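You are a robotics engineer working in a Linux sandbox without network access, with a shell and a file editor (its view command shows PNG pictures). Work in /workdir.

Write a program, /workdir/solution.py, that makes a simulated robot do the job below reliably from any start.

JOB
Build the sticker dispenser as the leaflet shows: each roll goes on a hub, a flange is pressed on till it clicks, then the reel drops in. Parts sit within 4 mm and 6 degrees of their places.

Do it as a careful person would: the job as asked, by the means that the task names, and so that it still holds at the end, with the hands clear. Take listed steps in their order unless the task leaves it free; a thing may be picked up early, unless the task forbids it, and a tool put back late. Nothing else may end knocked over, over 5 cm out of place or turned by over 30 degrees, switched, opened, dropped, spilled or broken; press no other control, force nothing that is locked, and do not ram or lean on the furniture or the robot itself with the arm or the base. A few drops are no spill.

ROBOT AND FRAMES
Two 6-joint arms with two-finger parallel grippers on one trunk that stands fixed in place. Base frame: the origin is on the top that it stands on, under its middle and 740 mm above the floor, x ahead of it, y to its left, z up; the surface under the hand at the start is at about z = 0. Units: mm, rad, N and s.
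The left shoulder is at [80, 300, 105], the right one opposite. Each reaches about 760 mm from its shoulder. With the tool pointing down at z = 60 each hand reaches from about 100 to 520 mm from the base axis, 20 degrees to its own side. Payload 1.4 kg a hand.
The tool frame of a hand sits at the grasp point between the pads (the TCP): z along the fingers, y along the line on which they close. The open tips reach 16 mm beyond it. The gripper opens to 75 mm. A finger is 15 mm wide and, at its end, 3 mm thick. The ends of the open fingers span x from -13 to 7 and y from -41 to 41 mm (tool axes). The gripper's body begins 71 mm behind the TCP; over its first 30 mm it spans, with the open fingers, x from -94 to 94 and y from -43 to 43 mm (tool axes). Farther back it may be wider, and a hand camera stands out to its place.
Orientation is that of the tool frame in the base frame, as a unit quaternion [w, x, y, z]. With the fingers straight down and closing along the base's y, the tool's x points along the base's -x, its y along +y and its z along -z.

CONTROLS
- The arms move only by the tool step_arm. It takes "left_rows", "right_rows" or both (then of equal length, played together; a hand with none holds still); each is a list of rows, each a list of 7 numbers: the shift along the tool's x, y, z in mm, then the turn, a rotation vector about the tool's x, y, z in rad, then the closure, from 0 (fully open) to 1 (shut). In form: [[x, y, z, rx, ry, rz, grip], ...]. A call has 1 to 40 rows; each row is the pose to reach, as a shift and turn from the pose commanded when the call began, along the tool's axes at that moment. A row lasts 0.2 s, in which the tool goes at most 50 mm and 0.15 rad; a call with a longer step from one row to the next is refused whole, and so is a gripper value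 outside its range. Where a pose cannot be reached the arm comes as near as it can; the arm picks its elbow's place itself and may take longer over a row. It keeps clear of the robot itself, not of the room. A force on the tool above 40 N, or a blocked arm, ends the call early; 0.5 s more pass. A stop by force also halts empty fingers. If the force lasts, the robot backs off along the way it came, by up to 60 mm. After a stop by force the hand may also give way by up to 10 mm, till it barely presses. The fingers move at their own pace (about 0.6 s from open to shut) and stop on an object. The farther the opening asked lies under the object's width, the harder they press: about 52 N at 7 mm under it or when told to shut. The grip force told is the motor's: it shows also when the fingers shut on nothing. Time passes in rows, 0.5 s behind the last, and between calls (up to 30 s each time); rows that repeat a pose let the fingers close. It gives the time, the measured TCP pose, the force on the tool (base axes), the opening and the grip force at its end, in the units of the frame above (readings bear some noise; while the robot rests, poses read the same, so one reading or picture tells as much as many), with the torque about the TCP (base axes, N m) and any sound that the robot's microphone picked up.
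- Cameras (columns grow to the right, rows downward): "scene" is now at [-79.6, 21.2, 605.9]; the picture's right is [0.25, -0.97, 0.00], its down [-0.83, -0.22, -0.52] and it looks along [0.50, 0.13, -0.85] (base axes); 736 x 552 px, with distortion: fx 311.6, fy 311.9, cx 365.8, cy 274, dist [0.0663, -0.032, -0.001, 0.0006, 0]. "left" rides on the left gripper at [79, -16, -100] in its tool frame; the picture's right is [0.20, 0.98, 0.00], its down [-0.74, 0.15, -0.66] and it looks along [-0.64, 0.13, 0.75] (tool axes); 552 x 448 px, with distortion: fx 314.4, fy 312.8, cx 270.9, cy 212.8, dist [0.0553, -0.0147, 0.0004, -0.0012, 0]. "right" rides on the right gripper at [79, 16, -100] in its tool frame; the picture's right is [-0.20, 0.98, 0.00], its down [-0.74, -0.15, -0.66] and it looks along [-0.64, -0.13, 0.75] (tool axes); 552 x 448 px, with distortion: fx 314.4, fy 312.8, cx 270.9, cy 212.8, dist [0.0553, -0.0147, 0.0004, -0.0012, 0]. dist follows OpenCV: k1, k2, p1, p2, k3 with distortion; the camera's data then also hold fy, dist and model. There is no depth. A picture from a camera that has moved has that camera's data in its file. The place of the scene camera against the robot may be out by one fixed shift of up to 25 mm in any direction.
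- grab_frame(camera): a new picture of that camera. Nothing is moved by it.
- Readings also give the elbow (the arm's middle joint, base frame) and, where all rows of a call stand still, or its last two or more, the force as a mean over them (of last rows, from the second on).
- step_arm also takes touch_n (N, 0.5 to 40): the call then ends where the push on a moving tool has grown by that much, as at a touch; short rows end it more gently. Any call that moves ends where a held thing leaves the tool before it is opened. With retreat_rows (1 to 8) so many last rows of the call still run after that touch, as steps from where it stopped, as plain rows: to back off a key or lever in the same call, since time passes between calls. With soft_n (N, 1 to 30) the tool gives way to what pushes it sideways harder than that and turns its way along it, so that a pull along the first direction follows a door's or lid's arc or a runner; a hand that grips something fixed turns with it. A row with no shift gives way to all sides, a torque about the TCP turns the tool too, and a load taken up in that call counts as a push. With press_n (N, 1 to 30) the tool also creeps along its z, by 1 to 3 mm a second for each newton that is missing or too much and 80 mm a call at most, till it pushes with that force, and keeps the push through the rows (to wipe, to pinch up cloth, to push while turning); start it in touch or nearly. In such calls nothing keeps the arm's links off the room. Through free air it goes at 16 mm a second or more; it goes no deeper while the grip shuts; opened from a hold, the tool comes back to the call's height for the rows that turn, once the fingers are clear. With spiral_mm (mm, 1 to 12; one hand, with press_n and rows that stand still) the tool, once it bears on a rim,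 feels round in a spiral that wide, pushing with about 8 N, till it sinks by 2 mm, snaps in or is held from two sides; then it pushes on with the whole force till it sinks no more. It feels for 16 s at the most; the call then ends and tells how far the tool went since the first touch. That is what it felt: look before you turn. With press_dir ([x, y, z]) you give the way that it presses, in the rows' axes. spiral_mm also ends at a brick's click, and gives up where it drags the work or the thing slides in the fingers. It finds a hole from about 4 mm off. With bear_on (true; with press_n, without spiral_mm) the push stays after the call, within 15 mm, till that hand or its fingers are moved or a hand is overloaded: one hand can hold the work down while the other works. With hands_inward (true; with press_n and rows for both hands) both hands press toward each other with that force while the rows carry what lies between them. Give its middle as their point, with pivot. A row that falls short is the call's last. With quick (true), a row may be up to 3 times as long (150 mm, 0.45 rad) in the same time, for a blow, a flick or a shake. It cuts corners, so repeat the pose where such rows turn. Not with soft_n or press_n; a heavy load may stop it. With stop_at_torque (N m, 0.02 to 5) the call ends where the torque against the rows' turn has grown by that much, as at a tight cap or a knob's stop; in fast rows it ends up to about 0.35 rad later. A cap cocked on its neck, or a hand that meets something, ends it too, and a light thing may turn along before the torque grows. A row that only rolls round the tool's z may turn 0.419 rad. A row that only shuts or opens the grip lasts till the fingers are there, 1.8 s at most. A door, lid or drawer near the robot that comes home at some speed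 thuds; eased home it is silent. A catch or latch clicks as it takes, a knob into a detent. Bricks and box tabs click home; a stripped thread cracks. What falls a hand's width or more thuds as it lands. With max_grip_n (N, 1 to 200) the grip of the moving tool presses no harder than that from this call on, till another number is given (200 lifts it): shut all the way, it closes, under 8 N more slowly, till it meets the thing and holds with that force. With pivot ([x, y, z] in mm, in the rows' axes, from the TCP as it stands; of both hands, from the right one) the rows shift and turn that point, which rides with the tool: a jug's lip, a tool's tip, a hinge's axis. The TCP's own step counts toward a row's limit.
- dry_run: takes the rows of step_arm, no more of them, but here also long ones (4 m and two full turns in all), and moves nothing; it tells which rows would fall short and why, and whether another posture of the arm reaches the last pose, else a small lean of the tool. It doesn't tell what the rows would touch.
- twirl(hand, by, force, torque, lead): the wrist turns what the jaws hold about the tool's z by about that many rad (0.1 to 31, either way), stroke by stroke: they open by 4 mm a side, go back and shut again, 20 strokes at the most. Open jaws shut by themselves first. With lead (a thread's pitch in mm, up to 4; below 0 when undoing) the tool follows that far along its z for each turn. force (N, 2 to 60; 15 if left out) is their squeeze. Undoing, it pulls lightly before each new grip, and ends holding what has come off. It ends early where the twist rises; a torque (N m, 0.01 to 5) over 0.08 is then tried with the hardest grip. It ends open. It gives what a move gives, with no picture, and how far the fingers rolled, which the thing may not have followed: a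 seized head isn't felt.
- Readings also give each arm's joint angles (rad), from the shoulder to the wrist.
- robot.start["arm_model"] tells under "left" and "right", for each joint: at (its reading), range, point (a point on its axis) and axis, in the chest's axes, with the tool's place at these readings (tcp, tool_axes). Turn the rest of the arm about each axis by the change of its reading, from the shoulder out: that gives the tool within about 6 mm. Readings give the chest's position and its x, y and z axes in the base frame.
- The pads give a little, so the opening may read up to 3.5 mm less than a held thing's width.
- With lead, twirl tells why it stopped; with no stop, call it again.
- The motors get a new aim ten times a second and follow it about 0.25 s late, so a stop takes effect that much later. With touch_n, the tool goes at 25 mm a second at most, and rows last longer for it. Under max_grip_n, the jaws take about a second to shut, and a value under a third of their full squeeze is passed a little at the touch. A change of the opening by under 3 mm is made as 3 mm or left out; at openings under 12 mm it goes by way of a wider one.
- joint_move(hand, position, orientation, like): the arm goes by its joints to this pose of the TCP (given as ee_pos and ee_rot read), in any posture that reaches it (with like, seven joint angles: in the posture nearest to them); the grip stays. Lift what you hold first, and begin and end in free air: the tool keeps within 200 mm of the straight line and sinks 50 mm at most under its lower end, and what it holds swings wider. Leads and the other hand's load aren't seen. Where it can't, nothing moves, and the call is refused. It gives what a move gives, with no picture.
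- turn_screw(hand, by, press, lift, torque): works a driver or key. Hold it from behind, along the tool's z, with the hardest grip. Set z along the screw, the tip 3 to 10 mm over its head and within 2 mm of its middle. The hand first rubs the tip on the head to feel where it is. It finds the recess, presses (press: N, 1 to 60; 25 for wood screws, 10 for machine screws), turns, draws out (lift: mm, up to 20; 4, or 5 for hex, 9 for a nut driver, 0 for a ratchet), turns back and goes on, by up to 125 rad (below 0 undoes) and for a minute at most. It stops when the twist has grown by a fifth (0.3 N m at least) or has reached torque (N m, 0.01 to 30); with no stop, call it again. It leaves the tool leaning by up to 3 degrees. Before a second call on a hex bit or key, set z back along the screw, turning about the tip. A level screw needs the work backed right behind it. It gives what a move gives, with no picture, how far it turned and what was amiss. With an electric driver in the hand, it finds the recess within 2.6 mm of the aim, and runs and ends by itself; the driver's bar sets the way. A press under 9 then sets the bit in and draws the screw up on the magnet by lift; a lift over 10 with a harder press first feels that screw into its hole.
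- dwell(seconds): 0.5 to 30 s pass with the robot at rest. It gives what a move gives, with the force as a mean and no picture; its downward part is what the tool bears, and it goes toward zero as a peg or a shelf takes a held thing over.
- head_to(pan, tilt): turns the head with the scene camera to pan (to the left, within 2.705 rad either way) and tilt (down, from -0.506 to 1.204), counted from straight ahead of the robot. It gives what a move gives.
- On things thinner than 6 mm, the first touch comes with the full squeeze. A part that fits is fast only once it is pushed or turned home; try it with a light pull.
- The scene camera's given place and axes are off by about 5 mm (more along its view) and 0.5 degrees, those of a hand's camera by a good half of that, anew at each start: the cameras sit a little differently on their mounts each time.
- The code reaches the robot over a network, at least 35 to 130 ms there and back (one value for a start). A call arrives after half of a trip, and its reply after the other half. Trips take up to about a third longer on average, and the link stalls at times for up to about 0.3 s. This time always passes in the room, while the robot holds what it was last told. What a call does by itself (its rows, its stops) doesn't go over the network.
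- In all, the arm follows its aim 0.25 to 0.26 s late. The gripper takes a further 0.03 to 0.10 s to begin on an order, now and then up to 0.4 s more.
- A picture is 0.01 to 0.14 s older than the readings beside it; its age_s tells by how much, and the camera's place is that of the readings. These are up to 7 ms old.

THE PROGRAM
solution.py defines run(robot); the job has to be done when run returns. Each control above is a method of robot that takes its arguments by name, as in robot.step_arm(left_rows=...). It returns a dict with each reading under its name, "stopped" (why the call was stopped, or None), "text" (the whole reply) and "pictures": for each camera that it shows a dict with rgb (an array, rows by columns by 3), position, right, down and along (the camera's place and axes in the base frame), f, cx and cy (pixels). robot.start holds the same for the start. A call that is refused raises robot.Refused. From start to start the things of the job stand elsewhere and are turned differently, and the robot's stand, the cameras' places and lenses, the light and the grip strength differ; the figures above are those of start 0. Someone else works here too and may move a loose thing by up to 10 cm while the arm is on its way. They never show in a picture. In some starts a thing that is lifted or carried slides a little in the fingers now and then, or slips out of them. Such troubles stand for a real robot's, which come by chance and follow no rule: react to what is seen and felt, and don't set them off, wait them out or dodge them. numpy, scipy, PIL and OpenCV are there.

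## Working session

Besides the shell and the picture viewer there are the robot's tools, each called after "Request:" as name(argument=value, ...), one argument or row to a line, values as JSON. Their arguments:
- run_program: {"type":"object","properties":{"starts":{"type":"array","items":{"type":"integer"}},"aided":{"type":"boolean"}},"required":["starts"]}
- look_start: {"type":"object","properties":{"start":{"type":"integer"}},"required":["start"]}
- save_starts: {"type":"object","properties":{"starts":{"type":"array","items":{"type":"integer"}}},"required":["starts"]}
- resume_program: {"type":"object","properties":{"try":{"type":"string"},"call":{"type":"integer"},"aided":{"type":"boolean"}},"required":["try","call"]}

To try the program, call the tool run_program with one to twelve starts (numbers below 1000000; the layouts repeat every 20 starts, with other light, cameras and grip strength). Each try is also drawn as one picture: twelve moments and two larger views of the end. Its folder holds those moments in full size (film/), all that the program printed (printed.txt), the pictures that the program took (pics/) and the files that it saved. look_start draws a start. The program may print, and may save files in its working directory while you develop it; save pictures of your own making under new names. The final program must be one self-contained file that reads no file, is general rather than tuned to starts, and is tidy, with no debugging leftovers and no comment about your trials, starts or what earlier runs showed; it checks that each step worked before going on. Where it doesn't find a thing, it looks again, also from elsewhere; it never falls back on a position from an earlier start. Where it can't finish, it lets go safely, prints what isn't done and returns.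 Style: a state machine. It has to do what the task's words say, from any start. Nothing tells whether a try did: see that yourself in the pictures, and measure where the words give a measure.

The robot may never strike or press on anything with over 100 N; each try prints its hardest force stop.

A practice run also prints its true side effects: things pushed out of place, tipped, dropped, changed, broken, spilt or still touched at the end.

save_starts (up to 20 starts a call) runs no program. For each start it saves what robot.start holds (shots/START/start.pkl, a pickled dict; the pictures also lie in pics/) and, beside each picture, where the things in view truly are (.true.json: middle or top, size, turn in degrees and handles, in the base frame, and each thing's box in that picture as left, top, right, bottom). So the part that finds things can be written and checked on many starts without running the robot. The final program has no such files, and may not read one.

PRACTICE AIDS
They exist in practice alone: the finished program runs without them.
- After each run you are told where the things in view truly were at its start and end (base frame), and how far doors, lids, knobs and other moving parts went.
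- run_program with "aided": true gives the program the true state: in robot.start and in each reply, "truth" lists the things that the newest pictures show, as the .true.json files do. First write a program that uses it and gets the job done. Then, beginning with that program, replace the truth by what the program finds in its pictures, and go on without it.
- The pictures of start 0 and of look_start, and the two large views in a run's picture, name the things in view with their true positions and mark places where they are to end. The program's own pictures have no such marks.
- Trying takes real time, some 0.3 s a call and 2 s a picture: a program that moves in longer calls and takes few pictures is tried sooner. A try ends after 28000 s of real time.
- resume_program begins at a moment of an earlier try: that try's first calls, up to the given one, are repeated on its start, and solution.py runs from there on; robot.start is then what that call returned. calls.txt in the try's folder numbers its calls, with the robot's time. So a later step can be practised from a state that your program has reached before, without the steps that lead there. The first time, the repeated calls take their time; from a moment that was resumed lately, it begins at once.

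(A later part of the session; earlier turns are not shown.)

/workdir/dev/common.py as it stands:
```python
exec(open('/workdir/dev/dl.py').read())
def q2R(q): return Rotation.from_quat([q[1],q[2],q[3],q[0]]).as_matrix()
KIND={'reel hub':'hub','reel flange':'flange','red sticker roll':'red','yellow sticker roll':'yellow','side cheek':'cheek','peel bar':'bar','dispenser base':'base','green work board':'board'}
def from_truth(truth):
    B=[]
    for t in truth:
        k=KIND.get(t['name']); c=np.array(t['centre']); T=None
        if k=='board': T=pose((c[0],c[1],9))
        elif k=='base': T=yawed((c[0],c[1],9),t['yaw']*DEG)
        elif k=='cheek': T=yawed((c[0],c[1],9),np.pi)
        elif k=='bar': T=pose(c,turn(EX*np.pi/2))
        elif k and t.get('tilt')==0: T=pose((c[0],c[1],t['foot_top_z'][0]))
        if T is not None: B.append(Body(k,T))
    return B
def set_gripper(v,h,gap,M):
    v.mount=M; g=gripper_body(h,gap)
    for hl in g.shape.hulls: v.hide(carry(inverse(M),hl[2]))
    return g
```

View /workdir/pics/a.png

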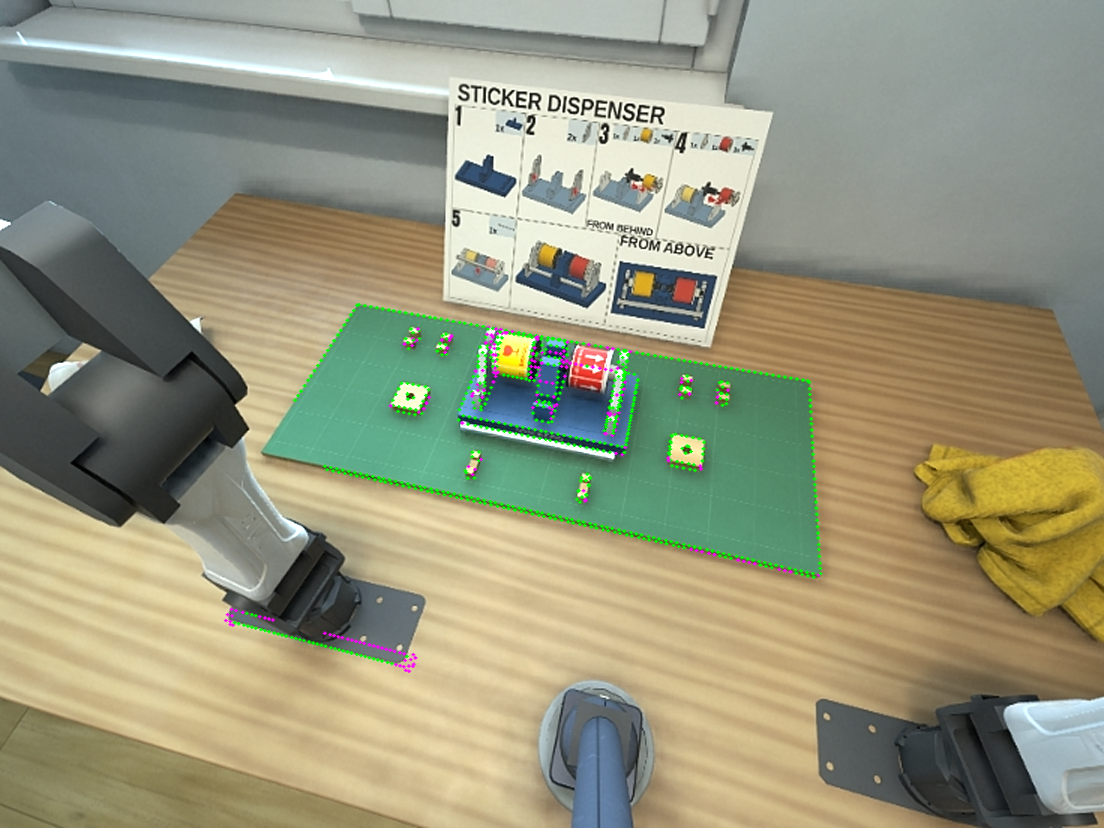

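```bash
cd /workdir && cat dev/v.py dev/rp.py; ls runs/049_start300007/state | awk -F'[a-z_]+' '$2+0>=368 && $2+0<=396' | tr '\n' ' '; ls runs/049_start300007/pics | grep -v json | sed -n '125,140p' | tr '\n' ' '; sed -n 80,140p dev/debug.py
```

```text
"""v.py RUN [-s scale] [-c x0,y0,x1,y1] CALL...: replays looks, draws pics/a.png"""
exec(open('/workdir/dev/rp.py').read())
a=sys.argv[2:]; s=1.4; crop=None; cols=2
while a[0][0]=='-':
    if a[0]=='-s': s=float(a[1])
    if a[0]=='-c': crop=list(map(float,a[1].split(',')))
    if a[0]=='-n': cols=int(a[1])
    a=a[2:]
ims=[]
for c in map(int,a):
    t=time.time(); eyes,arm,v,seen=relook(sys.argv[1],c); t=time.time()-t
    out=[]
    for b in eyes.room.placed+v.load[1:]:
        m=Match(v,b,[x for x in eyes.room.bodies+v.load if x is not b])
        if m.seen>0.1: out.append('%s%s(%.2f %.2f %.2f)'%(b.kind,'+' if seen and b in seen else '',m.seen,m.edges,m.colour))
    print(c,'%.1fs'%t,*out)
    ims.append(show(eyes,v,s,str(c),crop))
grid(ims,min(cols,len(ims)),'/workdir/pics/a.png')
"""offline replay helpers"""
exec(open('/workdir/dev/common.py').read())
RESUME=None
_src=open('/workdir/dev/debug.py').read()
exec(_src[:_src.index('def checkpoint')])
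def note(*a): print(*[round(float(x),2) if isinstance(x,(float,np.floating)) else x for x in a])
def checkpoint(j): pass
def rundir(r): return r if '/' in str(r) else sorted(glob.glob('/workdir/runs/%s*'%r))[0]
def picfiles(r):
    fs=sorted((f for f in glob.glob(rundir(r)+'/pics/*.png') if not os.path.basename(f).startswith('000')),key=lambda f:int(os.path.basename(f).split('_')[0]))
    return fs[-sum(x[0]=='grab_frame' for x in replies(r)):]
class Off:
    Refused=RuntimeError
    def __init__(s): s.pic=None
    def grab_frame(s,camera): return {'pictures':{camera:s.pic}}
DBG['robot']=Off()
def load(r,name): return Loader(open(rundir(r)+'/state/'+name+'.pkl','rb')).load()
def replies(r):
    f=open(rundir(r)+'/replies.pkl','rb'); out=[]
    try:
        while 1: out.append(pickle.load(f))
    except EOFError: return out
VIEWS=[]
_init=View.__init__
def _spy(self,p): _init(self,p); VIEWS[:]=[self]
View.__init__=_spy
def relook(r,call,run=True):
    name=('look%04d' if os.path.exists(rundir(r)+'/state/look%04d.pkl'%call) else 'over%04d')%call
    eyes,arm,k=load(r,name); DBG['robot'].pic=loadpic(picfiles(r)[k-1])
    if not run: return eyes,arm
    seen=eyes.look(arm) if arm else eyes.overview()
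    return eyes,arm,VIEWS[0],seen
def show(eyes,view,s=1.5,txt=None,crop=None):
    b=[x for x in eyes.room.bodies if x.kind!='leaflet']+view.load
    im=draw(view,Outline(view,b),s=s,extra=None)
    if crop: h,w=im.shape[:2]; im=im[int(crop[1]*h):int(crop[3]*h),int(crop[0]*w):int(crop[2]*w)].copy()
    if txt: cv2.putText(im,txt,(5,18),0,0.55,(0,255,255),2)
    return im
Body.score = 0.0
Planner.dead_ends = defaultdict(set)
Room.mirages = []
Arm.blind_spots = []
job_search0371.pkl look0379.pkl look0381.pkl look0383.pkl look0386.pkl look0388.pkl look0391.pkl look0393.pkl look0395.pkl over0371.pkl over0373.pkl over0375.pkl over0377.pkl 393_left.png 399_left.png 407_scene.png 409_scene.png 411_scene.png 413_scene.png 415_left.png 417_left.png 419_left.png 422_right.png 424_right.png 427_left.png 429_left.png 431_left.png 433_left.png 437_right.png 

def checkpoint(job):
    note('==', job.state, *[b.kind + '?' for b in job.room.missing], '(%.0f/%.0f)' % (DBG['real'], time.time() - DBG['t0']))
    os.makedirs('state', exist_ok=True)
    Saver(open('state/job_%s%04d.pkl' % (job.state, DBG['calls']), 'wb')).dump(job)


def _wrap():
    look, overview = Eyes.look, Eyes.overview

    def logged_look(self, arm):
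        os.makedirs('state', exist_ok=True)
        Saver(open('state/look%04d.pkl' % (DBG['calls'] + 1), 'wb')).dump((self, arm, DBG['pics'] + 1))
        before, was = arm.T, {b: (b.T, b.inspected) for b in self.room.placed + [arm.load] * bool(arm.load)}
        seen = look(self, arm)
        d = twist_to(before, arm.T, before[:3, 3])
        moved = ['%s%s%s' % (b.kind, '' if was[b][1] else '*', twist_to(was[b][0], b.T, b.centre)[:3].round(1)) for b in seen
                 if b in was and np.linalg.norm(twist_to(was[b][0], b.T, b.centre)[:3]) > 0.7]
        note('  look', DBG['pics'], arm.name[0], d[:3], d[3:] / DEG, ''.join(b.kind[0] if b.kind != 'bar' else 'B' for b in seen), *moved,
             *['NEW ' + b.kind for b in self.room.placed if b not in was], *['LOST ' + b.kind for b in was if b in self.room.missing])
        return seen

    def logged_overview(self, picture=None):
        os.makedirs('state', exist_ok=True)
        Saver(open('state/over%04d.pkl' % (DBG['calls'] + 1), 'wb')).dump((self, None, DBG['pics'] + 1))
        was = {b: b.T for b in self.room.placed}
        view = overview(self, picture)
        note('  overview', DBG['pics'], *['NEW %s%s' % (b.kind, b.centre.round()) for b in self.room.placed if b not in was],
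             *['MOVED %s%s' % (b.kind, b.centre.round()) for b in self.room.placed if b in was and b.T is not was[b]],
             *['LOST ' + b.kind for b in was if b in self.room.missing])
        return view
    Eyes.look, Eyes.overview = logged_look, logged_overview


def run(robot):
    _wrap()
    DBG['robot'] = Spy(robot)
    try:
        if RESUME:
            job = Loader(open(RESUME, 'rb')).load()
            DBG['calls'] = DBG['c0'] = int(RESUME[-8:-4])
            for arm in job.arms:
                for k, v in DEFAULTS.items():
                    arm.__dict__.setdefault(k, copy(v))
        else:
            job = Job(DBG['robot'])
        exec(HOOK, {**globals(), 'job': job})
        job.run()
    except Exception:
        note(traceback.format_exc())
        print(traceback.format_exc()[-900:])
    note('END real %.0f/%.0f' % (DBG['real'], time.time() - DBG['t0']))
    print('calls', DBG['calls'], 't', DBG['t'], 'real %.0f/%.0f' % (DBG['real'], time.time() - DBG['t0']))


Seat.catch = False
Body.score = 0.0
Planner.dead_ends = defaultdict(set)
Room.mirages = []
Arm.blind_spots = []
```

```bash
cd /workdir && cat src/40_room.py
```

```text
# ---------------------------------------------------------------- the room

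CELL = 9.0
TABLE = np.stack(np.meshgrid(np.arange(-20, 620, CELL), np.arange(-850, 851, CELL), [0], indexing='ij'), 3)[:, :, 0]
INVENTORY = ('base', 'cheek', 'cheek', 'bar', 'yellow', 'red', 'hub', 'hub', 'flange', 'flange')
COLOURS = {'base': BLUE, 'cheek': WHITE, 'bar': STEEL, 'yellow': YELLOW, 'red': RED, 'hub': BLACK, 'flange': WHITE}
# The tilts (degrees) in which a part comes to rest, and in how many headings each is tried.
ATTITUDES = {'base': [(0, 36)], 'cheek': [(0, 24), (90, 24), (-90, 24)], 'bar': [(90, 48)],
             'yellow': [(0, 1), (90, 16)], 'red': [(0, 1), (90, 16)], 'flange': [(0, 1), (15, 4), (180, 1), (155, 6)],
             'hub': [(0, 1), (38, 12), (75, 16), (105, 16)]}

# How far parts shift in their holders, along their own axes.
PLAY = {'cheek': (0.7, 1.2, 0.2), 'hub': (0.5, 0.5, 0.6), 'bar': (0.4, 0.4, 4)}


class Room:
    """What is known of the work place. Loose parts are either placed, missing or in a hand.

    Mirages are things that look like a part from afar, but not from near by.
    """

    def __init__(self):
        self.board, self.leaflet = None, None
        self.strange, self.clutter = np.zeros(TABLE.shape[:2], np.uint8), np.zeros(TABLE.shape[:2])
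        self.placed, self.missing, self.mirages = [], [Body(kind, np.eye(4)) for kind in INVENTORY], []
        posts = [Shape().drum(50, 0, 160, BLACK).box((-38, 38), (-103, 103), (0, 8), BLACK).done()] * 2
        self.posts = [Body('arm', pose(foot_of(side) * [1, 1, 0]), shape=post) for side, post in zip((1, -1), posts)]
        self.posts.append(Body('mast', pose(), shape=Shape().drum(48, 0, 50, ANY).drum(25, 50, 600, ANY).done()))

    @property
    def bodies(self):
        return [body for body in [self.board, *self.placed, self.leaflet] if body]

    def parts(self, kind):
        return [body for body in self.placed if body.kind == kind]

    def is_sure_of(self, body):
        """Whether a hand's camera has seen a thing where the model has it."""
        return body is self.board or body.inspected and body in self.placed

    def floor(self, points, part=None):
        """The height of the table, the board or the base's plate under points, for a part to lie on."""
        def over(body, half):
            return (abs(carry(inverse(body.T), points)[..., :2]) < half).all(-1)
        plates = [] if part is None or part.kind == 'base' else self.parts('base')
        return BOARD_TOP * over(self.board, BOARD_HALF) + sum(PLATE * over(base, (110, 60)) for base in plates)

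    def lose(self, body):
        self.placed.remove(body)
        self.missing.append(body)

    def attach(self, part, holder):
        self.placed.remove(part)
        holder.riders.append(part)

    def detach(self, part, holder):
        holder.riders.remove(part)
        self.placed.append(part)
        part.inspected, part.cov = False, spread(1.5, 1.5)

    def shed(self, hub):
        """Counts the outermost part on a hub as missing."""
        part = hub.riders.pop()
        part.held = part.inspected = False
        self.missing.append(part)

    def centre_up(self, hub):
        """Sets a hub in its block, and the parts on a hub, back to the middle of their small play."""
        for block in block_seats(self.board):
            if hub.snug and block.holds(hub, 2.5, 2):
                hub.move(block.nearest(hub, hub.T))
                hub.cov = spread((0.4, 0.4, 0.1), 0.2)
        loose = 0 if hub.snug else 1
        for rider, z, axial in zip(hub.riders, (ROLL_SEAT + loose, FLANGE_SEAT), (0.1 + 0.7 * loose, 0.2)):
            rider.T, rider.cov = hub.T @ pose(z * EZ), spread((0.3, 0.3, axial), 0.2, hub.T[:3, :3])

    def put(self, body, match):
        if body in self.missing:
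            self.missing.remove(body)
            self.placed.append(body)
            body.inspected = False
        body.move(match.T)
        body.cov, body.score, body.level, body.snug = match.cov, match.score, match.body.level, match.body.snug

    def find_board(self, view):
        """Finds the board as the green rectangle of its size, and sets the scene camera by it."""
        x, y = np.meshgrid(np.arange(-100, 800, 5.0), np.arange(-900, 900, 5.0), indexing='ij')
        pixels = view.project(np.stack([x, y, x * 0 + BOARD_TOP], 2))
        green = np.float32((view.sample(view.colour_maps[GREEN], pixels) - 0.4) * view.shows(pixels))
        u, v = np.meshgrid(*[np.arange(-390, 391, 5.0)] * 2, indexing='ij')
        best = []
        for yaw in np.arange(-40, 41, 2) * DEG:
            local = np.stack([u, v], 2) @ turn(EZ * yaw)[:2, :2]
            score = cv2.filter2D(green, -1, np.float32((abs(local) < BOARD_HALF).all(2)), borderType=cv2.BORDER_CONSTANT)
            best.append((score.max(), x.flat[score.argmax()], y.flat[score.argmax()], yaw))
        _, x, y, yaw = max(best)
        board = Body('board', yawed((x, y, BOARD_TOP), yaw), spread((8, 8, 0.01), (0.01, 0.01, 1.5)))
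        view.cov = spread((4, 4, 7), 0.5)
        board.move(candidates(view, board, [board], count=1)[0])
        outline, _ = refine(view, [board], {board: board.T, view: view.T}, reach=(8, 5, 3))
        if len(outline) > 60 and outline.support().mean() > 0.35:
            self.board, board.cov = board, None
            self.find_leaflet(view)

    def find_leaflet(self, view):
        """Looks for the leaflet behind the board."""
        sheet = Body('leaflet', self.board.T @ pose((170, 0, -BOARD_TOP)), spread((12, 70, 1), (0.2, 1, 3)))
        match = fit(view, sheet, [self.board], reach=(8, 5, 3))
        if match.good:
            self.leaflet = match.body
            self.leaflet.cov = None

    def usual_places(self, body):
        """The holders on the board that are meant for a part, and its seats on other parts.

        The bar may also lie in its notches with either collar up on a cheek.
        """
        places = {'cheek': [yawed((*xy, 0), yaw) for xy in STANDS for yaw in (0, np.pi)],
                  'bar': [pose(BAR_REST, turn(EX * np.pi / 2))],
                  'hub': [seat.relative for seat in block_seats(self.board)]}.get(body.kind, [])
        seats = [seat.T for seat in seats_for(self, body)]
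        if body.kind == 'bar':
            seats += [T @ pose((-5.5, 0, 7 * s), turn(EY * s * 3.6 * DEG)) for T in seats for s in (-1, 1)]
        return [self.board.T @ T for T in places] + seats

    def resting(self, body, R, middle):
        """A twin of a body, turned so, that lies on the floor with its middle over a point."""
        twin = body.twin(pose(middle - R @ body.shape.middle, R))
        twin.move(shifted(twin.T, EZ * (self.floor(middle, body) - twin.lowest())))
        twin.snug = False
        return twin

    def search(self, view, body, near=None, reach=150):
        """Looks for a part, all over the table or near a point. Returns the best good match, or None."""
        others = [other for other in self.bodies if other is not body] + view.load
        matches = []
        for seed in self.seeds(view, body, others, near, reach):
            matches.append(self.recognise(view, body, others, seed))
        matches = [match for match in matches if match.distinct and self.is_free(match.body, body)]
        return max(matches, key=lambda match: match.score, default=None)

    def is_free(self, twin, body):
        """Whether a part could be there: not inside another, under the floor or floating over it."""
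        others = [other for other in members(self.bodies) if other not in body.group]
        threaded = [seat.holder for seat in seats_for(self, body)
                    if seat.holder.kind == 'hub' and seat.holds(twin, 25, 8)]
        inner = carry(twin.T, (twin.shape.points + twin.shape.middle) / 2)
        deep = np.mean(distance([other for other in others if other not in threaded], inner) < -2)
        propped = distance(others, carry(twin.T, twin.shape.points)).min() < 8
        return deep < 0.15 and -9 < twin.lowest() < 9 + 85 * propped

    def unexplained(self, view, pixels, others):
        """For each colour the evidence at these pixels that known things do not account for."""
        flat = pixels.reshape(-1, 2)
        due = view.cast(view.rays(flat), members(others))[1]
        new = np.where(due == ANY, 1, 1 - view.colour_fit(flat, due)).reshape(pixels.shape[:-1])
        return np.array([view.sample(layer, pixels) * new for layer in view.colour_maps])

    def seeds(self, view, body, others, near, reach):
        """Places where much of a part's colour is seen; those near where it was last count for more."""
        points = TABLE + (self.floor(TABLE, body) + min(body.shape.middle[2] * 0.7, 25) + 2)[..., None] * EZ
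        pixels = view.project(points)
        steep = unit(view.centre - points)[..., 2] > 0.35
        allowed = view.shows(pixels) & steep & (carry(inverse(view.T), points)[..., 2] > 60)
        mirages = [mirage for mirage in self.mirages if mirage.kind == body.kind and not view.load]
        allowed &= distance(self.posts + mirages, points.reshape(-1, 3)).reshape(allowed.shape) > 25
        if near is not None:
            allowed &= np.linalg.norm((TABLE - near)[..., :2], axis=2) < reach
        if self.leaflet:
            local = carry(inverse(self.leaflet.T), points)
            allowed &= (local[..., 0] < 0) | (abs(local[..., 1]) > 215)
        kinds = [member.kind for member in body.group]
        colour = COLOURS[next((kind for kind in kinds if kind in ('base', 'yellow', 'red')), body.kind)]
        evidence = np.zeros(allowed.shape, np.float32)
        if allowed.any():
            evidence[allowed] = self.unexplained(view, pixels[allowed][:, None], others)[colour, :, 0]
        size = 5 if body.kind in ('base', 'bar') else 1.8
        evidence = cv2.GaussianBlur(evidence, (0, 0), size) - 0.7 * cv2.GaussianBlur(evidence, (0, 0), 3 * size)
        if body.cov is not None:
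            evidence *= 1 + 2 * np.exp(-((TABLE - body.centre)[..., :2] ** 2).sum(2) / 200 ** 2)
        seeds = []
        while len(seeds) < 5 and evidence.max() > (0.03 if body.kind == 'bar' else 0.1):
            seeds.append(points.reshape(-1, 3)[evidence.argmax()])
            evidence[np.linalg.norm(points - seeds[-1], axis=2) < 22 * size] = 0
        return seeds

    def recognise(self, view, body, others, seed):
        """The best match for a part near a point, from its silhouettes in all the ways it can lie."""
        scale = view.focal[0] / np.linalg.norm(seed - view.centre)
        step = 1.25 * body.shape.radius * scale / 18
        more = 4 + int(35 * scale / step)
        line = np.arange(-18 - more, 19 + more) * step
        pixels = view.project(seed) + np.stack(np.meshgrid(line, line), 2)
        evidence = np.float32((self.unexplained(view, pixels, others) - 0.35) * view.shows(pixels))
        rays = view.rays(pixels[more:-more, more:-more].reshape(-1, 2))
        ranked = []
        for rank, (tilt, count) in enumerate(ATTITUDES[body.kind]):
            tried = []
            for heading in np.arange(count) * 2 * np.pi / count:
                twin = self.resting(body, turn(EZ * heading) @ turn(EY * tilt * DEG), seed)
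                twin.move(shifted(twin.T, view.on_level(view.project(seed), twin.centre[2]) - twin.centre))
                colours = view.cast(rays, twin.group)[1].reshape(37, 37)
                score = sum((cv2.matchTemplate(evidence[c], np.float32(colours == c), cv2.TM_CCORR)
                             for c in np.unique(colours) if c != ANY), np.zeros((2 * more + 1,) * 2))
                row, column = np.unravel_index(score.argmax(), score.shape)
                middle = view.on_level(pixels[row + 18, column + 18], twin.centre[2])
                tried.append((score.max(), rank, self.resting(body, twin.T[:3, :3], middle)))
            ranked += sorted(tried, key=lambda entry: -entry[0])[:4 if body.kind in ('base', 'cheek') else 2]
        best, matches = max(entry[0] for entry in ranked), []
        for score, rank, twin in ranked:
            if score >= best - 0.4 * abs(best):
                twin.level = body.kind == 'base'
                twin.cov = twin.leeway(6, 6) if twin.level else spread((6, 6, 3), 10)
                matches.append(self.levelled(view, fit(view, twin, others, [twin.T], reach=(7, 4, 3)), others))
                matches[-1].score -= (rank > 0) * 0.25 / scale * (body.kind != 'cheek')
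        return max(matches, key=lambda match: match.score)

    def levelled(self, view, match, others):
        """The match of a part that stands flat on the floor, if that is about as good as the given one."""
        body = match.body
        if body.kind == 'bar':
            return self.laid_down(view, body.twin(), others)
        if angle(body.axis, EZ) > 14 * DEG or body.lowest() > self.floor(body.centre, body) + 8:
            return match
        twin = self.resting(body, swing(body.axis, EZ) @ body.T[:3, :3], body.centre)
        twin.level, twin.cov = True, spread((3, 3, 0.3), (0.2, 0.2, 3))
        level = fit(view, twin, others, [twin.T], reach=(4, 3))
        return level if level.score > match.score - 0.08 * abs(match.score) else match

    def laid_down(self, view, bar, others):
        """The match of the bar as it rests on what is under it, since its shine leaves its distance in doubt."""
        along, slopes = np.linspace(-97.5, 97.5, 27), np.linspace(-0.6, 0.6, 241)
        for _ in range(3):
            line = carry(bar.T, np.outer(along, EZ))
            heights = np.arange(0, max(line[:, 2].max(), 0) + 12, 0.5)
            columns = (line[:, None] * [1, 1, 0] + np.outer(heights, EZ)).reshape(-1, 3)
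            solid = distance([body for body in members(others) if not body.held], columns, 1) < 0.3
            ground = (solid.reshape(len(along), -1) * heights).max(1) + np.where(abs(along) > 95, 8, 6)
            middles = (ground - np.outer(slopes, along)).max(1)
            levels = middles.min() + slopes[middles.argmin()] * along[[0, -1]]
            rays = line[[0, -1]] - view.centre
            a, b = view.centre + rays * ((levels - view.centre[2]) / np.minimum(rays[:, 2], -20))[:, None]
            bar.move(pose((a + b) / 2, swing(bar.axis, unit(b - a)) @ bar.T[:3, :3]))
        bar.level, bar.cov = True, spread((3, 3, 0.3), (0.2, 0.2, 2))
        return fit(view, bar, others, [bar.T], reach=(4, 3))

    def in_holder(self, view, body, near=None):
        """The match of a part in one of its holders, anywhere or near some points, or None."""
        others = [other for other in self.bodies if other is not body] + view.load
        matches = []
        for twin in [body.twin(T) for T in self.usual_places(body)]:
            close = near is None or np.linalg.norm(twin.centre - near, axis=1).min() < 40
            if close and view.inside(view.project(twin.centre), -60) and self.is_free(twin, body):
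                twin.level = twin.snug = True
                twin.cov = spread(PLAY.get(body.kind, (0.8, 0.8, 0.3)), 0.3, twin.T[:3, :3])
                matches.append(fit(view, twin, others, reach=(3,)))
        return max([match for match in matches if match.good and match.seen > 0.5 and match.colour > 0.65],
                   key=lambda match: match.score, default=None)

    def note_clutter(self, view):
        """Marks where other things lie on the table, with a height that grows with their size."""
        pixels = view.project(TABLE)
        evidence = self.unexplained(view, pixels, self.bodies)
        strange = (evidence[[YELLOW, RED, BLUE, STEEL]].sum(0) > 0.5) & (self.floor(TABLE) == 0)
        shown = view.shows(pixels)
        self.strange[shown] = strange[shown]
        blobs = cv2.morphologyEx(self.strange, cv2.MORPH_OPEN, np.ones((4, 4), np.uint8))
        depth = cv2.distanceTransform(blobs, cv2.DIST_L2, 3) * CELL
        self.clutter = cv2.dilate(np.minimum(30 * blobs + 1.5 * depth, 115), np.ones((3, 3), np.uint8))

    def over_clutter(self, points):
        """How high points are above those other things."""
        cell = np.clip(((points[:, :2] - TABLE[0, 0, :2]) / CELL).round().astype(int), 0, np.array(TABLE.shape[:2]) - 1)
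        height = self.clutter[cell[:, 0], cell[:, 1]]
        return np.where(height > 0, points[:, 2] - height, np.inf)

    def reconsider(self, view):
        """Looks all over again for the loose parts, in case a thing that only resembles one was taken for it."""
        for body in [body for body in self.placed if not body.snug]:
            match = self.search(view, body)
            if match and match.score > body.score:
                self.put(body, match)

    def take_stock(self, view):
        """Looks for every part that is missing."""
        failed = set()
        for body in sorted(self.missing, key=lambda body: INVENTORY.index(body.kind)):
            if body.kind not in failed:
                match = self.in_holder(view, body) or self.search(view, body)
                if match:
                    self.put(body, match)
                else:
                    failed.add(body.kind)


def distance(bodies, points, far=40.0):
    """Each point's distance from the nearest of these bodies, up to far (one figure, or one for each point)."""
    least = np.array(np.broadcast_to(far, len(points)), float)
    for body in bodies:
        local = carry(inverse(body.T), points)
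        x, y, z = np.maximum(body.shape.lo - local, local - body.shape.hi).T
        near = np.flatnonzero((x < least) & (y < least) & (z < least))
        if len(near):
            least[near] = np.minimum(least[near], body.shape.distance(local[near]))
    return least


def hide_robot(view, arms):
    """Takes arms (side, joint angles) and the scene camera's mast out of account in a view."""
    ball = np.array([p for p in product((-1, 0, 1), repeat=3) if any(p)], float)
    ball, into = unit(ball) * 1.08, inverse(view.T)
    for side, q in arms:
        chain, radii = arm_balls(side, q)
        for k in range(len(chain) - 1):
            view.hide(carry(into, np.vstack([chain[k] + ball * radii[k], chain[k + 1] + ball * radii[k + 1]])), 1)
        view.hide(carry(into, foot_of(side) * [1, 1, 0] + list(product((-42, 42), (-108, 108), (0, 8)))), 1)
    view.hide(carry(into, np.vstack([ball * 55 + (0, 0, 10), ball * 26 + (-90, 0, 420)])), 1)
```

```bash
cd /workdir && python3 dev/v.py 049 -s 0.8 -n 3 373 375 381 383 391 393
```

```text
Traceback (most recent call last):
  File "/workdir/dev/v.py", line 15, in <module>
    if m.seen>0.1: out.append('%s%s(%.2f %.2f %.2f)'%(b.kind,'+' if seen and b in seen else '',m.seen,m.edges,m.colour))
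                                                                             ^^^^^^^^^
TypeError: argument of type 'View' is not iterable
```

View /workdir/pics/a.png

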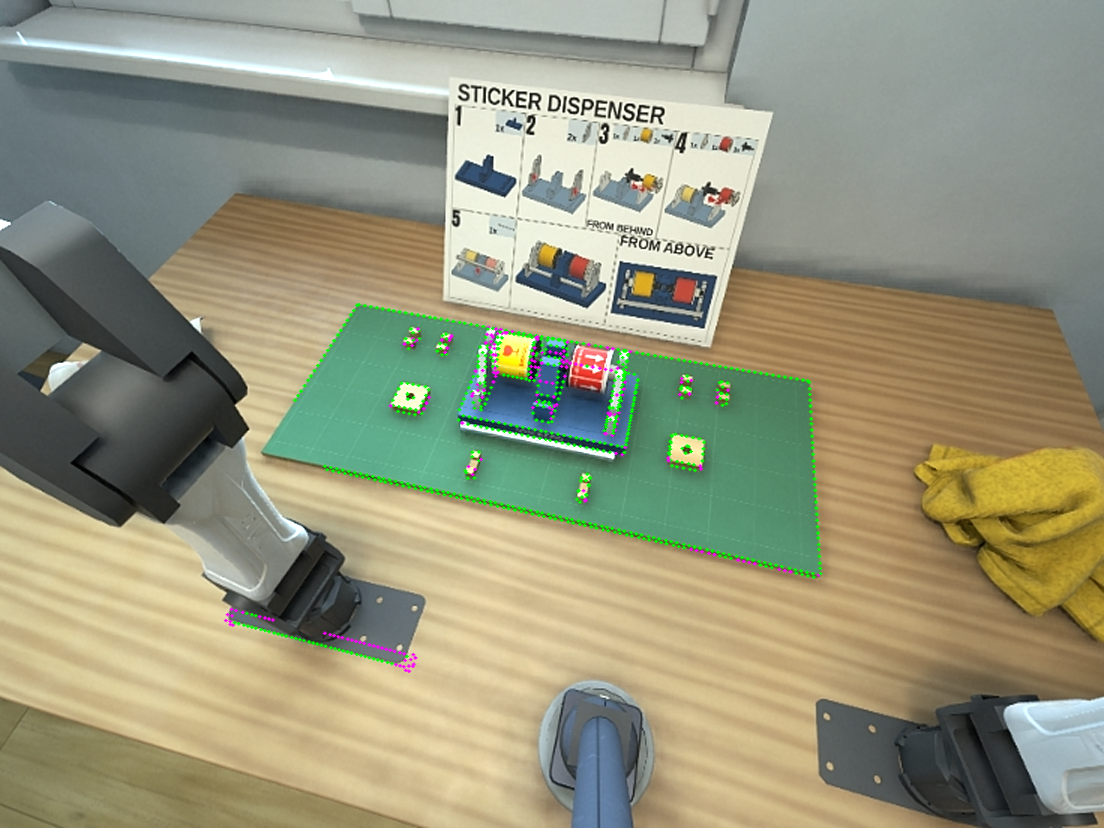

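```bash
cd /workdir && sed -i "s/'+' if seen and b in seen else ''/'+' if arm and b in seen else ''/" dev/v.py && rm pics/a.png && python3 dev/v.py 049 -s 0.8 -n 3 373 375 381 383 391 393 | cut -c1-200
```

```text
373 0.7s base(1.00 0.64 0.85) bar(1.00 0.28 0.98)
375 0.6s base(1.00 0.64 0.81) bar(0.99 0.27 0.96)
381 0.2s
383 0.5s
391 0.1s
393 0.3s
```

View /workdir/pics/a.png

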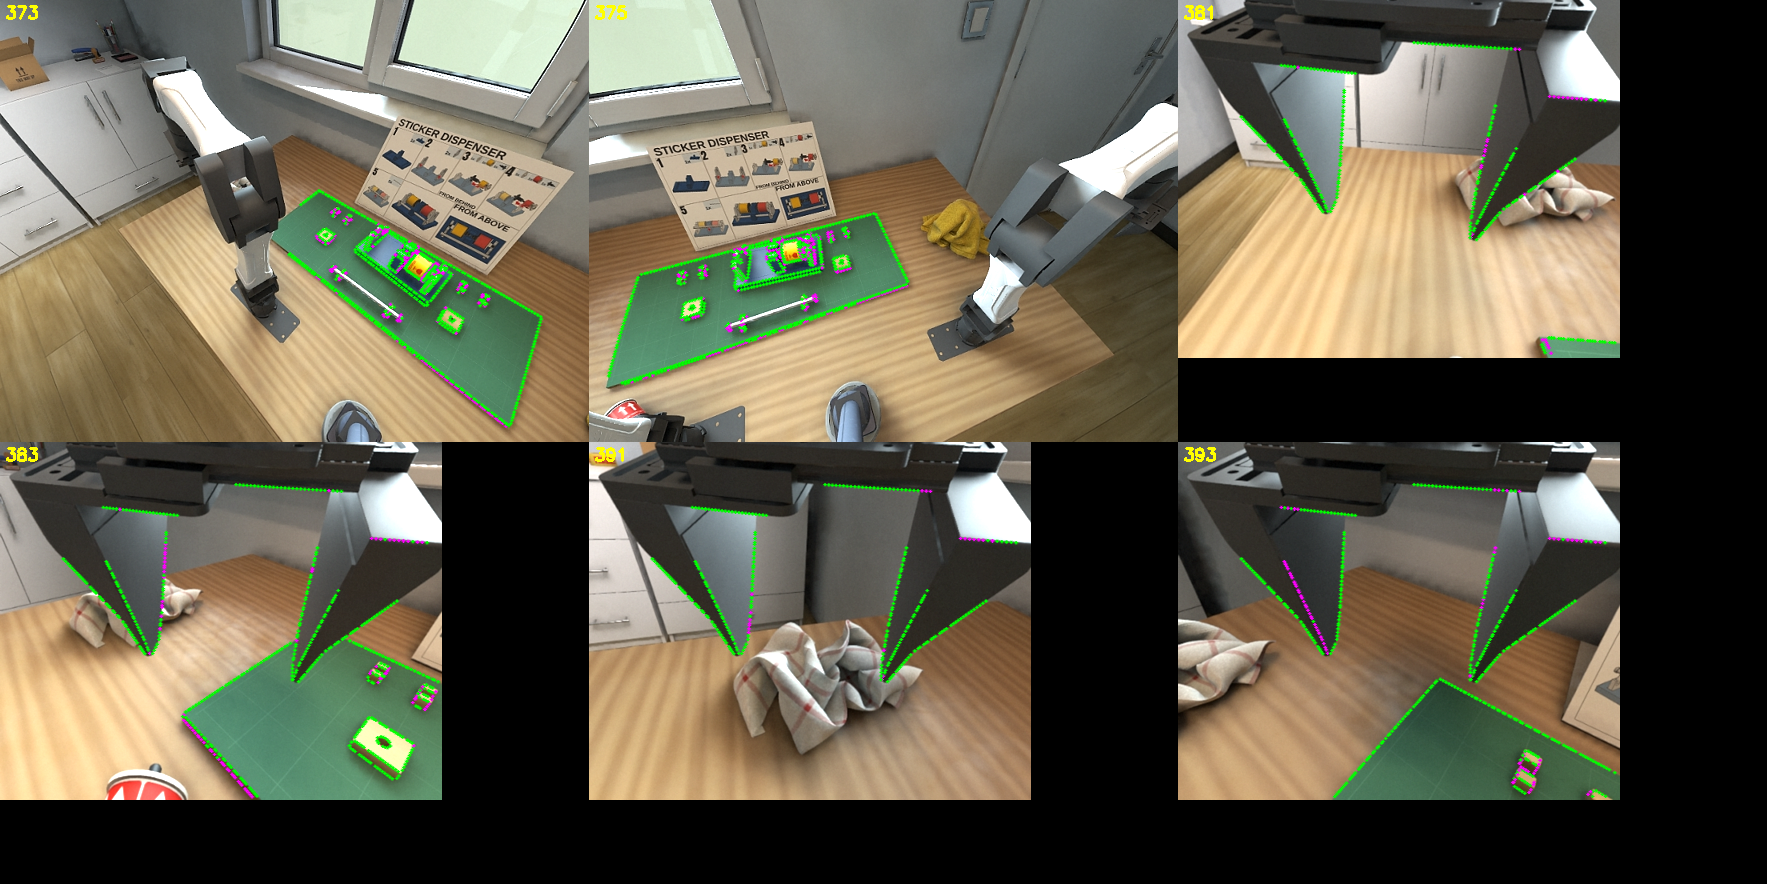

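```bash
cd /workdir && cat src/50_planner.py
```

```text
# ---------------------------------------------------------------- grasps

class Grasp:
    """A part's pose in the tool frame: one of its points between the pads, its top leaning towards the camera."""

    def __init__(self, point, lean, width, spin=0, depth=7.0, cost=0.0):
        R = turn(-EY * lean * DEG) @ DOWN @ turn(EZ * spin * DEG)
        self.T, self.width, self.cost = pose(EZ * depth - R @ point, R), width, cost
        self.lean = lean  #D

    def as_held(self, T):
        grasp = copy(self)
        grasp.T = T
        return grasp


def roll_grasps():
    return [Grasp((0, 0, 21), lean, 54) for lean in range(-84, 85, 12)]


def flange_grasp(lean, aside, cost=0.0):
    """The boss between the fingertips, whose lowest corner is just above the disc and so far aside of the axis."""
    x, z = np.copysign(1, lean) * (aside - 5.5 * np.cos(lean * DEG)), 3.2 + 5.5 * abs(np.sin(lean * DEG))
    return Grasp((x, 0, z), lean, 20, depth=TIP, cost=cost + abs(lean + 6) / 25)


GRASPS = {
    'yellow': roll_grasps(), 'red': roll_grasps(),
    'hub': [Grasp((0, 0, 52), lean, 24) for lean in range(-120, 73, 12)] + [Grasp((0, 0, 57), 84, 24, depth=9)]
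    + [Grasp((0, 0, z), lean, 10, depth=10, cost=2) for lean, z in ((90, 1.5), (102, 0.5), (114, -0.7))],
    'spool': [Grasp((0, 0, 78), lean, 10, depth=9) for lean in range(-96, 49, 12)],
    'reel': [Grasp((0, 0, 36.5), lean, 54, cost=(54 - lean) / 4) for lean in (42, 46, 50, 54)]
    + [Grasp((0, 0, 43), lean, 54, cost=2 * (lean > 90)) for lean in (-110, -90, 66, 78, 90, 102, 114)],
    'flange': [flange_grasp(lean, 5.6) for lean in (-18, -12, -6, 0, 8)]
    + [flange_grasp(lean, aside, cost=2) for lean, aside in ((-42, 0.5), (-30, 2), (20, 1), (30, 0))]
    + [Grasp((0, 0, 1.5), lean, 58, depth=12, cost=2) for lean in (-147, -135, -123, 114, 126, 138, 150)],
    'bar': [Grasp((0, 0, at), lean, 11, depth=depth, cost=at / 40 + depth / 4)
            for at, depth in product((30, 47), (5, 9.5, 11.5)) for lean in (60, 75, 90, 105, 120)],
    'cheek': [Grasp((0, 2, 57), lean, 10, spin) for lean in range(-48, 49, 12) for spin in (90, -90)]
    + [Grasp((0, 34.3, 64), lean, 21, spin, depth=13, cost=2) for lean in (-50, -42, 42, 50) for spin in (0, 180)]
    + [Grasp((0, y, z), lean, width, spin, depth=TIP, cost=4) for y, z, width in ((34.3, 65, 21), (-40.8, 39, 8.4))
       for lean in (-120, -105, -90, -75, -62, 52, 62, 75, 90) for spin in (0, 180)],
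}


def stage_of(part):
    """A hub is called a spool once it has its roll, and a reel with the flange on."""
    return (part.kind, 'spool', 'reel')[len(part.riders)]


def grasps_for(part):
    return GRASPS[stage_of(part)]


@lru_cache(maxsize=None)
def symmetries(kind):
    """The poses in which a part looks as it does in its own frame."""
    if kind == 'cheek':
        return np.eye(4)[None]
    spins = [yawed((0, 0, 0), a) for a in np.arange(24) * 15 * DEG]
    flip = pose(2 * SHAPES[kind].middle, turn(EX * np.pi))
    return np.array(spins + [T @ flip for T in spins if kind in ('yellow', 'red', 'bar')])


# ---------------------------------------------------------------- planning

def surface(bodies):
    """Points all over some bodies."""
    return np.vstack([carry(body.T, body.shape.edges(eye)[0][k::9])
                      for body in members(bodies) for k, eye in ((0, 999 * EX), (4, 999 * EY))])


def spread_over(poses, points):
    return (points @ poses[:, :3, :3].transpose(0, 2, 1) + poses[:, None, :3, 3]).reshape(-1, 3)


def clearance(obstacles, poses, points, radii, far=20.0):
    """How near some balls on the tool come to the obstacles or the table, at each of the tool's poses."""
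    points, radii = spread_over(poses, points), np.tile(radii, len(poses))
    room = np.minimum(distance(obstacles, points, far + radii), points[:, 2]) - radii
    return room.reshape(len(poses), -1).min(1)


def awkwardness(q):
    """The cost of working at these joint angles; endless where they leave no room to correct."""
    room, cramped = slack(q), 30 - elbow_room(q)
    cost = 12 * np.maximum(0.25 - room, 0) + 0.15 * q[..., 5] ** 2 + 0.3 * (q[..., 4] - np.pi / 2) ** 2
    cost += 2.5 * np.maximum(1.2 - q[..., 2], 0)
    return np.where((room > 0.05) & (cramped < 22), cost + 0.2 * np.maximum(cramped, 0), np.inf)


class Stance:
    """A tool pose T at which a part is taken or left. The empty hand comes and goes along its fingers."""

    BACK = 36.0

    def __init__(self, T, cost, opening):
        self.T, self.cost, self.opening = T, cost, opening

    @property
    def hover(self):
        return self.T @ pose((0, 0, -self.BACK))


class Station:
    """A pose of a part, from or to which it goes straight up or down by rise, among some obstacles."""

    def __init__(self, room, part, T, rise, obstacles, taking, blocked=False):
        self.room, self.part, self.rise, self.taking, self.blocked = room, part.twin(T), rise, taking, blocked
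        self.obstacles = [body for body in obstacles + room.posts
                          if np.linalg.norm(body.centre - self.part.centre) < body.shape.radius + 380]
        self.known, self.barred = {}, set()

    def options(self, arm, grasp):
        """The tool's poses for a grasp, the cheapest for the arm first, and the best stance if known."""
        if (arm, grasp) not in self.known:
            poses = self.part.T @ symmetries(self.part.kind) @ inverse(grasp.T)
            ways = np.array([poses, poses @ pose((0, 0, -Stance.BACK)), pose((0, 0, self.rise)) @ poses])
            cost = awkwardness(arm.joints(ways)).max(0) + 1.2 * (1 + poses[:, 2, 2])
            cost += (1.5 if self.taking else 4) * np.maximum(poses[:, 2, :3] @ arm.mount[:3, 2] + 0.5, 0)
            for spot in arm.blind_spots if self.taking else ():
                cost += 2.5 * (np.linalg.norm((ways[1] @ arm.mount)[:, :3, 3] - spot, axis=1) < 70)
            points, radii = hand_cloud(arm.name, grasp.width)
            too_low = (poses[:, 2, :3] @ points.T + poses[:, 2, 3:] - radii).min(1) < 1
            cost[too_low | self.blocked | ((arm, grasp) in self.barred)] = np.inf
            order = np.argsort(cost)
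            self.known[arm, grasp] = [poses[order], cost[order], None]
        return self.known[arm, grasp]

    def bound(self, arm, grasp):
        _, costs, best = self.options(arm, grasp)
        return best.cost if best else costs[0]

    def stance(self, arm, grasp):
        entry = self.options(arm, grasp)
        if entry[2] is None:
            best = Stance(None, np.inf, 0)
            for T, cost in zip(*entry[:2]):
                if cost >= best.cost - 0.1:
                    break
                for spare, extra in ((20, 0), (11, 1)) if self.taking else ((9, 0),):
                    opening = min(grasp.width + spare, OPEN)
                    total = cost + extra
                    total += self.crowding(arm, T, grasp.width, opening) if total < best.cost else np.inf
                    best = Stance(T, total, opening) if total < best.cost else best
            entry[2] = best
        return entry[2]

    def is_open(self, arms):
        """Whether any hand can work here at all."""
        return any(self.stance(*pair).cost < np.inf for pair in product(arms, grasps_for(self.part)))

    def least_cost(self, arms, limit=np.inf):
        """The cost of the best stance of any hand, or the limit if there is none under it."""
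        for pair in sorted(product(arms, grasps_for(self.part)), key=lambda pair: self.bound(*pair)):
            if pair[1].cost + self.bound(*pair) < limit:
                limit = min(limit, pair[1].cost + self.stance(*pair).cost)
        return limit

    def crowding(self, arm, T, width, opening):
        """The cost of how near the hand comes to other things on its ways in and out."""
        empty = np.array([T @ pose((0, 0, -back)) for back in (0, 10, 22, Stance.BACK)])
        laden = np.array([shifted(T, EZ * up) for up in np.linspace(0, self.rise, 4)])
        opened, closed = hand_cloud(arm.name, opening), hand_cloud(arm.name, width)
        room = clearance(self.obstacles, empty, *opened).min()
        if room > 1:
            room = min(room, clearance(self.obstacles, laden, *closed).min())
        if room <= 1 or clearance(self.part.group, empty, *opened, far=3).min() < -0.5:
            return np.inf
        cloth = (self.room.over_clutter(carry(T, opened[0])) - opened[1]).min()
        return 8 / room + 0.05 * max(-cloth, 0)


class Leg:
    """One arm takes a part with one grasp and leaves it elsewhere."""

    def __init__(self, arm, grasp, take, leave):
        self.arm, self.grasp, self.take = arm, grasp, take
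        self.cost = 3 + grasp.cost + arm.mishaps[grasp] + take.cost + leave.cost


def best_leg(arms, grasps, start, end, limit=np.inf):
    """The cheapest leg between two stations, or None if there is none under the limit."""
    def bound(pair):
        first, second = (start, end) if len(start.known) > len(end.known) else (end, start)
        cost = 3 + pair[1].cost + first.bound(*pair)
        return cost + second.bound(*pair) if cost < limit else np.inf
    best = None
    for pair in sorted(product(arms, grasps), key=bound):
        if bound(pair) < limit - 0.3 and end.stance(*pair) and bound(pair) < limit - 0.3:
            leg = Leg(*pair, start.stance(*pair), end.stance(*pair))
            if leg.cost < limit:
                best, limit = leg, leg.cost
    return best


class Nudge:
    """The shut fingers come down at start, a little behind a part, and slide it along by a level shift."""

    RUN_UP, RISE = 7.0, 40.0

    def __init__(self, arm, part, start, shift, cost):
        self.arm, self.part, self.start, self.shift, self.cost = arm, part, start, shift, cost


def nudges(room, arm, part, shift, obstacles):
    """The ways in which an arm can slide a part by a shift."""
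    way, (points, radii) = unit(shift), hand_cloud(arm.name, 0)
    tips, heading = points[:, 2] > -20, np.arctan2(*(part.centre - foot_of(arm.side))[1::-1])
    spot = np.r_[part.centre[:2], room.floor(part.centre, part) + 5]
    for tilt, roll in product((-15, 0, 20, 40), range(-90, 91, 30)):
        T = tilted(spot, heading, tilt * DEG) @ pose(-TIP * EZ, turn(EZ * roll * DEG))
        run = np.array([shifted(T, -way * back) for back in np.arange(part.shape.radius + 30, 0, -2)])
        touch = run[(clearance(part.group, run, points[tips], radii[tips], far=3) < 0).argmax()]
        start, end = shifted(touch, -way * Nudge.RUN_UP), shifted(touch, shift)
        down, up = (np.linspace(T, shifted(T, EZ * Nudge.RISE), 5) for T in (start, end))
        cost = awkwardness(arm.joints(np.array([down[-1], start, end, up[-1]]))).max()
        if cost < np.inf and 2 < clearance(part.group, down, points, radii).min() < Nudge.RUN_UP + 1:
            spare = clearance(obstacles, np.vstack([down, np.linspace(start, end, 20), up]), points, radii).min()
            if spare > 1.5:
                yield Nudge(arm, part, start, shift, cost + 8 / spare)


def way_clearance(room, arm, path, obstacles):
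    """For each set of joint angles, how near the arm and its load come to anything."""
    points, radii = hand_cloud(arm.name, round(arm.gap))
    if arm.load:
        load = surface([arm.load])
        points, radii = np.vstack([points, load]), np.r_[radii, np.zeros(len(load))]
    poses = np.array([arm.pose_at(q) for q in path])
    links = np.array([skeleton(arm.side, q)[0][2:] for q in path]).reshape(-1, 3)
    cloth = (room.over_clutter(spread_over(poses, points)).reshape(len(path), -1) - radii).min(1)
    return np.min([clearance(obstacles, poses, points, radii, far=30), np.maximum(cloth + 20, 12),
                   distance(obstacles, links, 80).reshape(len(path), -1).min(1) - 45], axis=0)


def route(room, arm, start, goal, obstacles):
    """Joint angles that lead from start to goal with room to spare, or None.

    The arm rises by its shoulder, swings over and comes down again; it may fold up on the way.
    """
    ends = way_clearance(room, arm, [start, goal], obstacles)
    tips = np.array([arm.pose_at(q)[:3, 3] for q in (start, goal)])
    checked = {}

    def spare(a, b):
        key = a.tobytes() + b.tobytes()
        if key not in checked:
            path = np.linspace(a, b, 3 + int(span(arm.side, a, b) / 14))
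            away = np.linalg.norm(np.array([arm.pose_at(q)[:3, 3] for q in path])[:, None] - tips, axis=2)
            wanted = np.minimum(25, (ends - 2 + 0.25 * away).min(1))
            barred = slack(path[1:]).min() < -0.03 or elbow_room(path[1:]).min() < -5
            checked[key] = (way_clearance(room, arm, path, obstacles) - wanted).min() - 99 * barred
        return checked[key]

    rises = sorted(product((0, 0.12, 0.25, 0.42, 0.65), repeat=2), key=sum)
    best = (-9, None)
    for folded, (a, b) in product((False, True), rises):
        corners = [start, start - SHOULDER * a, goal - SHOULDER * b, goal]
        if folded:
            corners[2:2] = [np.r_[q[0], FOLDED[1:4], q[4:]] for q in (start, goal)]
        corners = [start] + [q for last, q in zip(corners, corners[1:]) if abs(q - last).max() > 1e-6]
        least = 0.0
        for p, q in zip(corners, corners[1:]):
            least = min(least, spare(p, q)) if least > best[0] else least
        if least > best[0]:
            best = (least, corners[1:])
        if least == 0:
            break
    return best[1]


def hidden_share(eye, marks, bodies):
    """The share of some points that bodies hide from an eye."""
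    far, rays = np.linalg.norm(marks - eye, axis=1), unit(marks - eye)
    hits = [body.shape.cast(carry(inverse(body.T), eye), rays @ body.T[:3, :3])[0] for body in bodies]
    return np.mean(np.min(hits, axis=0) < far - 4)


def viewpoint(room, arm, marks, own, used):
    """Joint angles at which the hand's camera sees some points best from well above, and their cost.

    The points are those of the own bodies. Places from which the camera has looked before are avoided.
    """
    point, obstacles = marks.mean(0), members(room.bodies) + room.posts
    heading = np.arctan2(*(point - foot_of(arm.side))[1::-1])
    poses, costs = [], []
    for away, tilt, off, roll in product((215, 260, 330), range(-15, 50, 15), (20, 32), (0, -35, 35, -70, 70)):
        R = tilted(point, heading, tilt * DEG)[:3, :3] @ turn(EZ * roll * DEG)
        ray = R @ [-np.sin(off * DEG), 0.15 * arm.side * np.sin(off * DEG), np.cos(off * DEG)]
        T = pose(point - away * ray - R @ arm.mount[:3, 3], R)
        seen = carry(inverse(T @ arm.mount), marks)
        cut = (abs(seen[:, :2]) > seen[:, 2:] * (0.78, 0.62)).any(1).mean()
        stale = sum(np.linalg.norm(point - away * ray - eye) < 70 for eye in used)
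        poses.append(T)
        costs.append(away / 60 + 3 * abs(ray[2] + 0.8) + 5 * cut + 2 * stale + 99 * (T[2, 3] < 135))
    angles = arm.joints(np.array(poses))
    costs, best = np.array(costs) + awkwardness(angles), (None, 50)
    for k in np.argsort(costs)[:50]:
        if costs[k] < best[1]:
            gripper = gripper_body(arm.name, arm.gap if arm.load else OPEN)
            hand = [body.twin(poses[k] @ body.T) for body in (gripper, arm.load) if body]
            screens = [body for body in obstacles if body not in members(own)] + members(hand)
            cost = costs[k] + 5 * hidden_share((poses[k] @ arm.mount)[:3, 3], marks, screens)
            if cost < best[1] and way_clearance(room, arm, [angles[k]], obstacles)[0] > 22:
                best = (angles[k], cost)
    return best


def free_spots(room, part, count=8):
    """Level places on the board or in front of it, well apart, with room for a part."""
    points = carry(room.board.T, list(product((-200, -85, -50, -15, 20, 55, 85), range(-285, 286, 15), [0])))
    points[:, 2] = room.floor(points)
    others = [body for body in members(room.placed) if body not in part.group]
    holders = carry(room.board.T, [(*xy, 0) for xy in BLOCKS + STANDS + [(BAR_REST[0], y) for y in (-70, 70)]])
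    free = np.min([distance(others, points + EZ * 8, 110), distance(room.posts, points, 170) - 60,
                   np.linalg.norm(points[:, None] - holders, axis=2).min(1) - 24], axis=0)
    free[(room.over_clutter(points) < 0) | (points[:, 0] < 130)] = 0
    spots = []
    while len(spots) < count and free.max() > 0.6 * part.shape.radius + 16:
        spots.append(points[free.argmax()])
        free[np.linalg.norm(points - spots[-1], axis=1) < 75] = 0
    return spots


FOLDED = joint_angles(1, tilted((340, 300, 235), 0, 28 * DEG))
PARKED = np.r_[-1.35, FOLDED[1:]]
```

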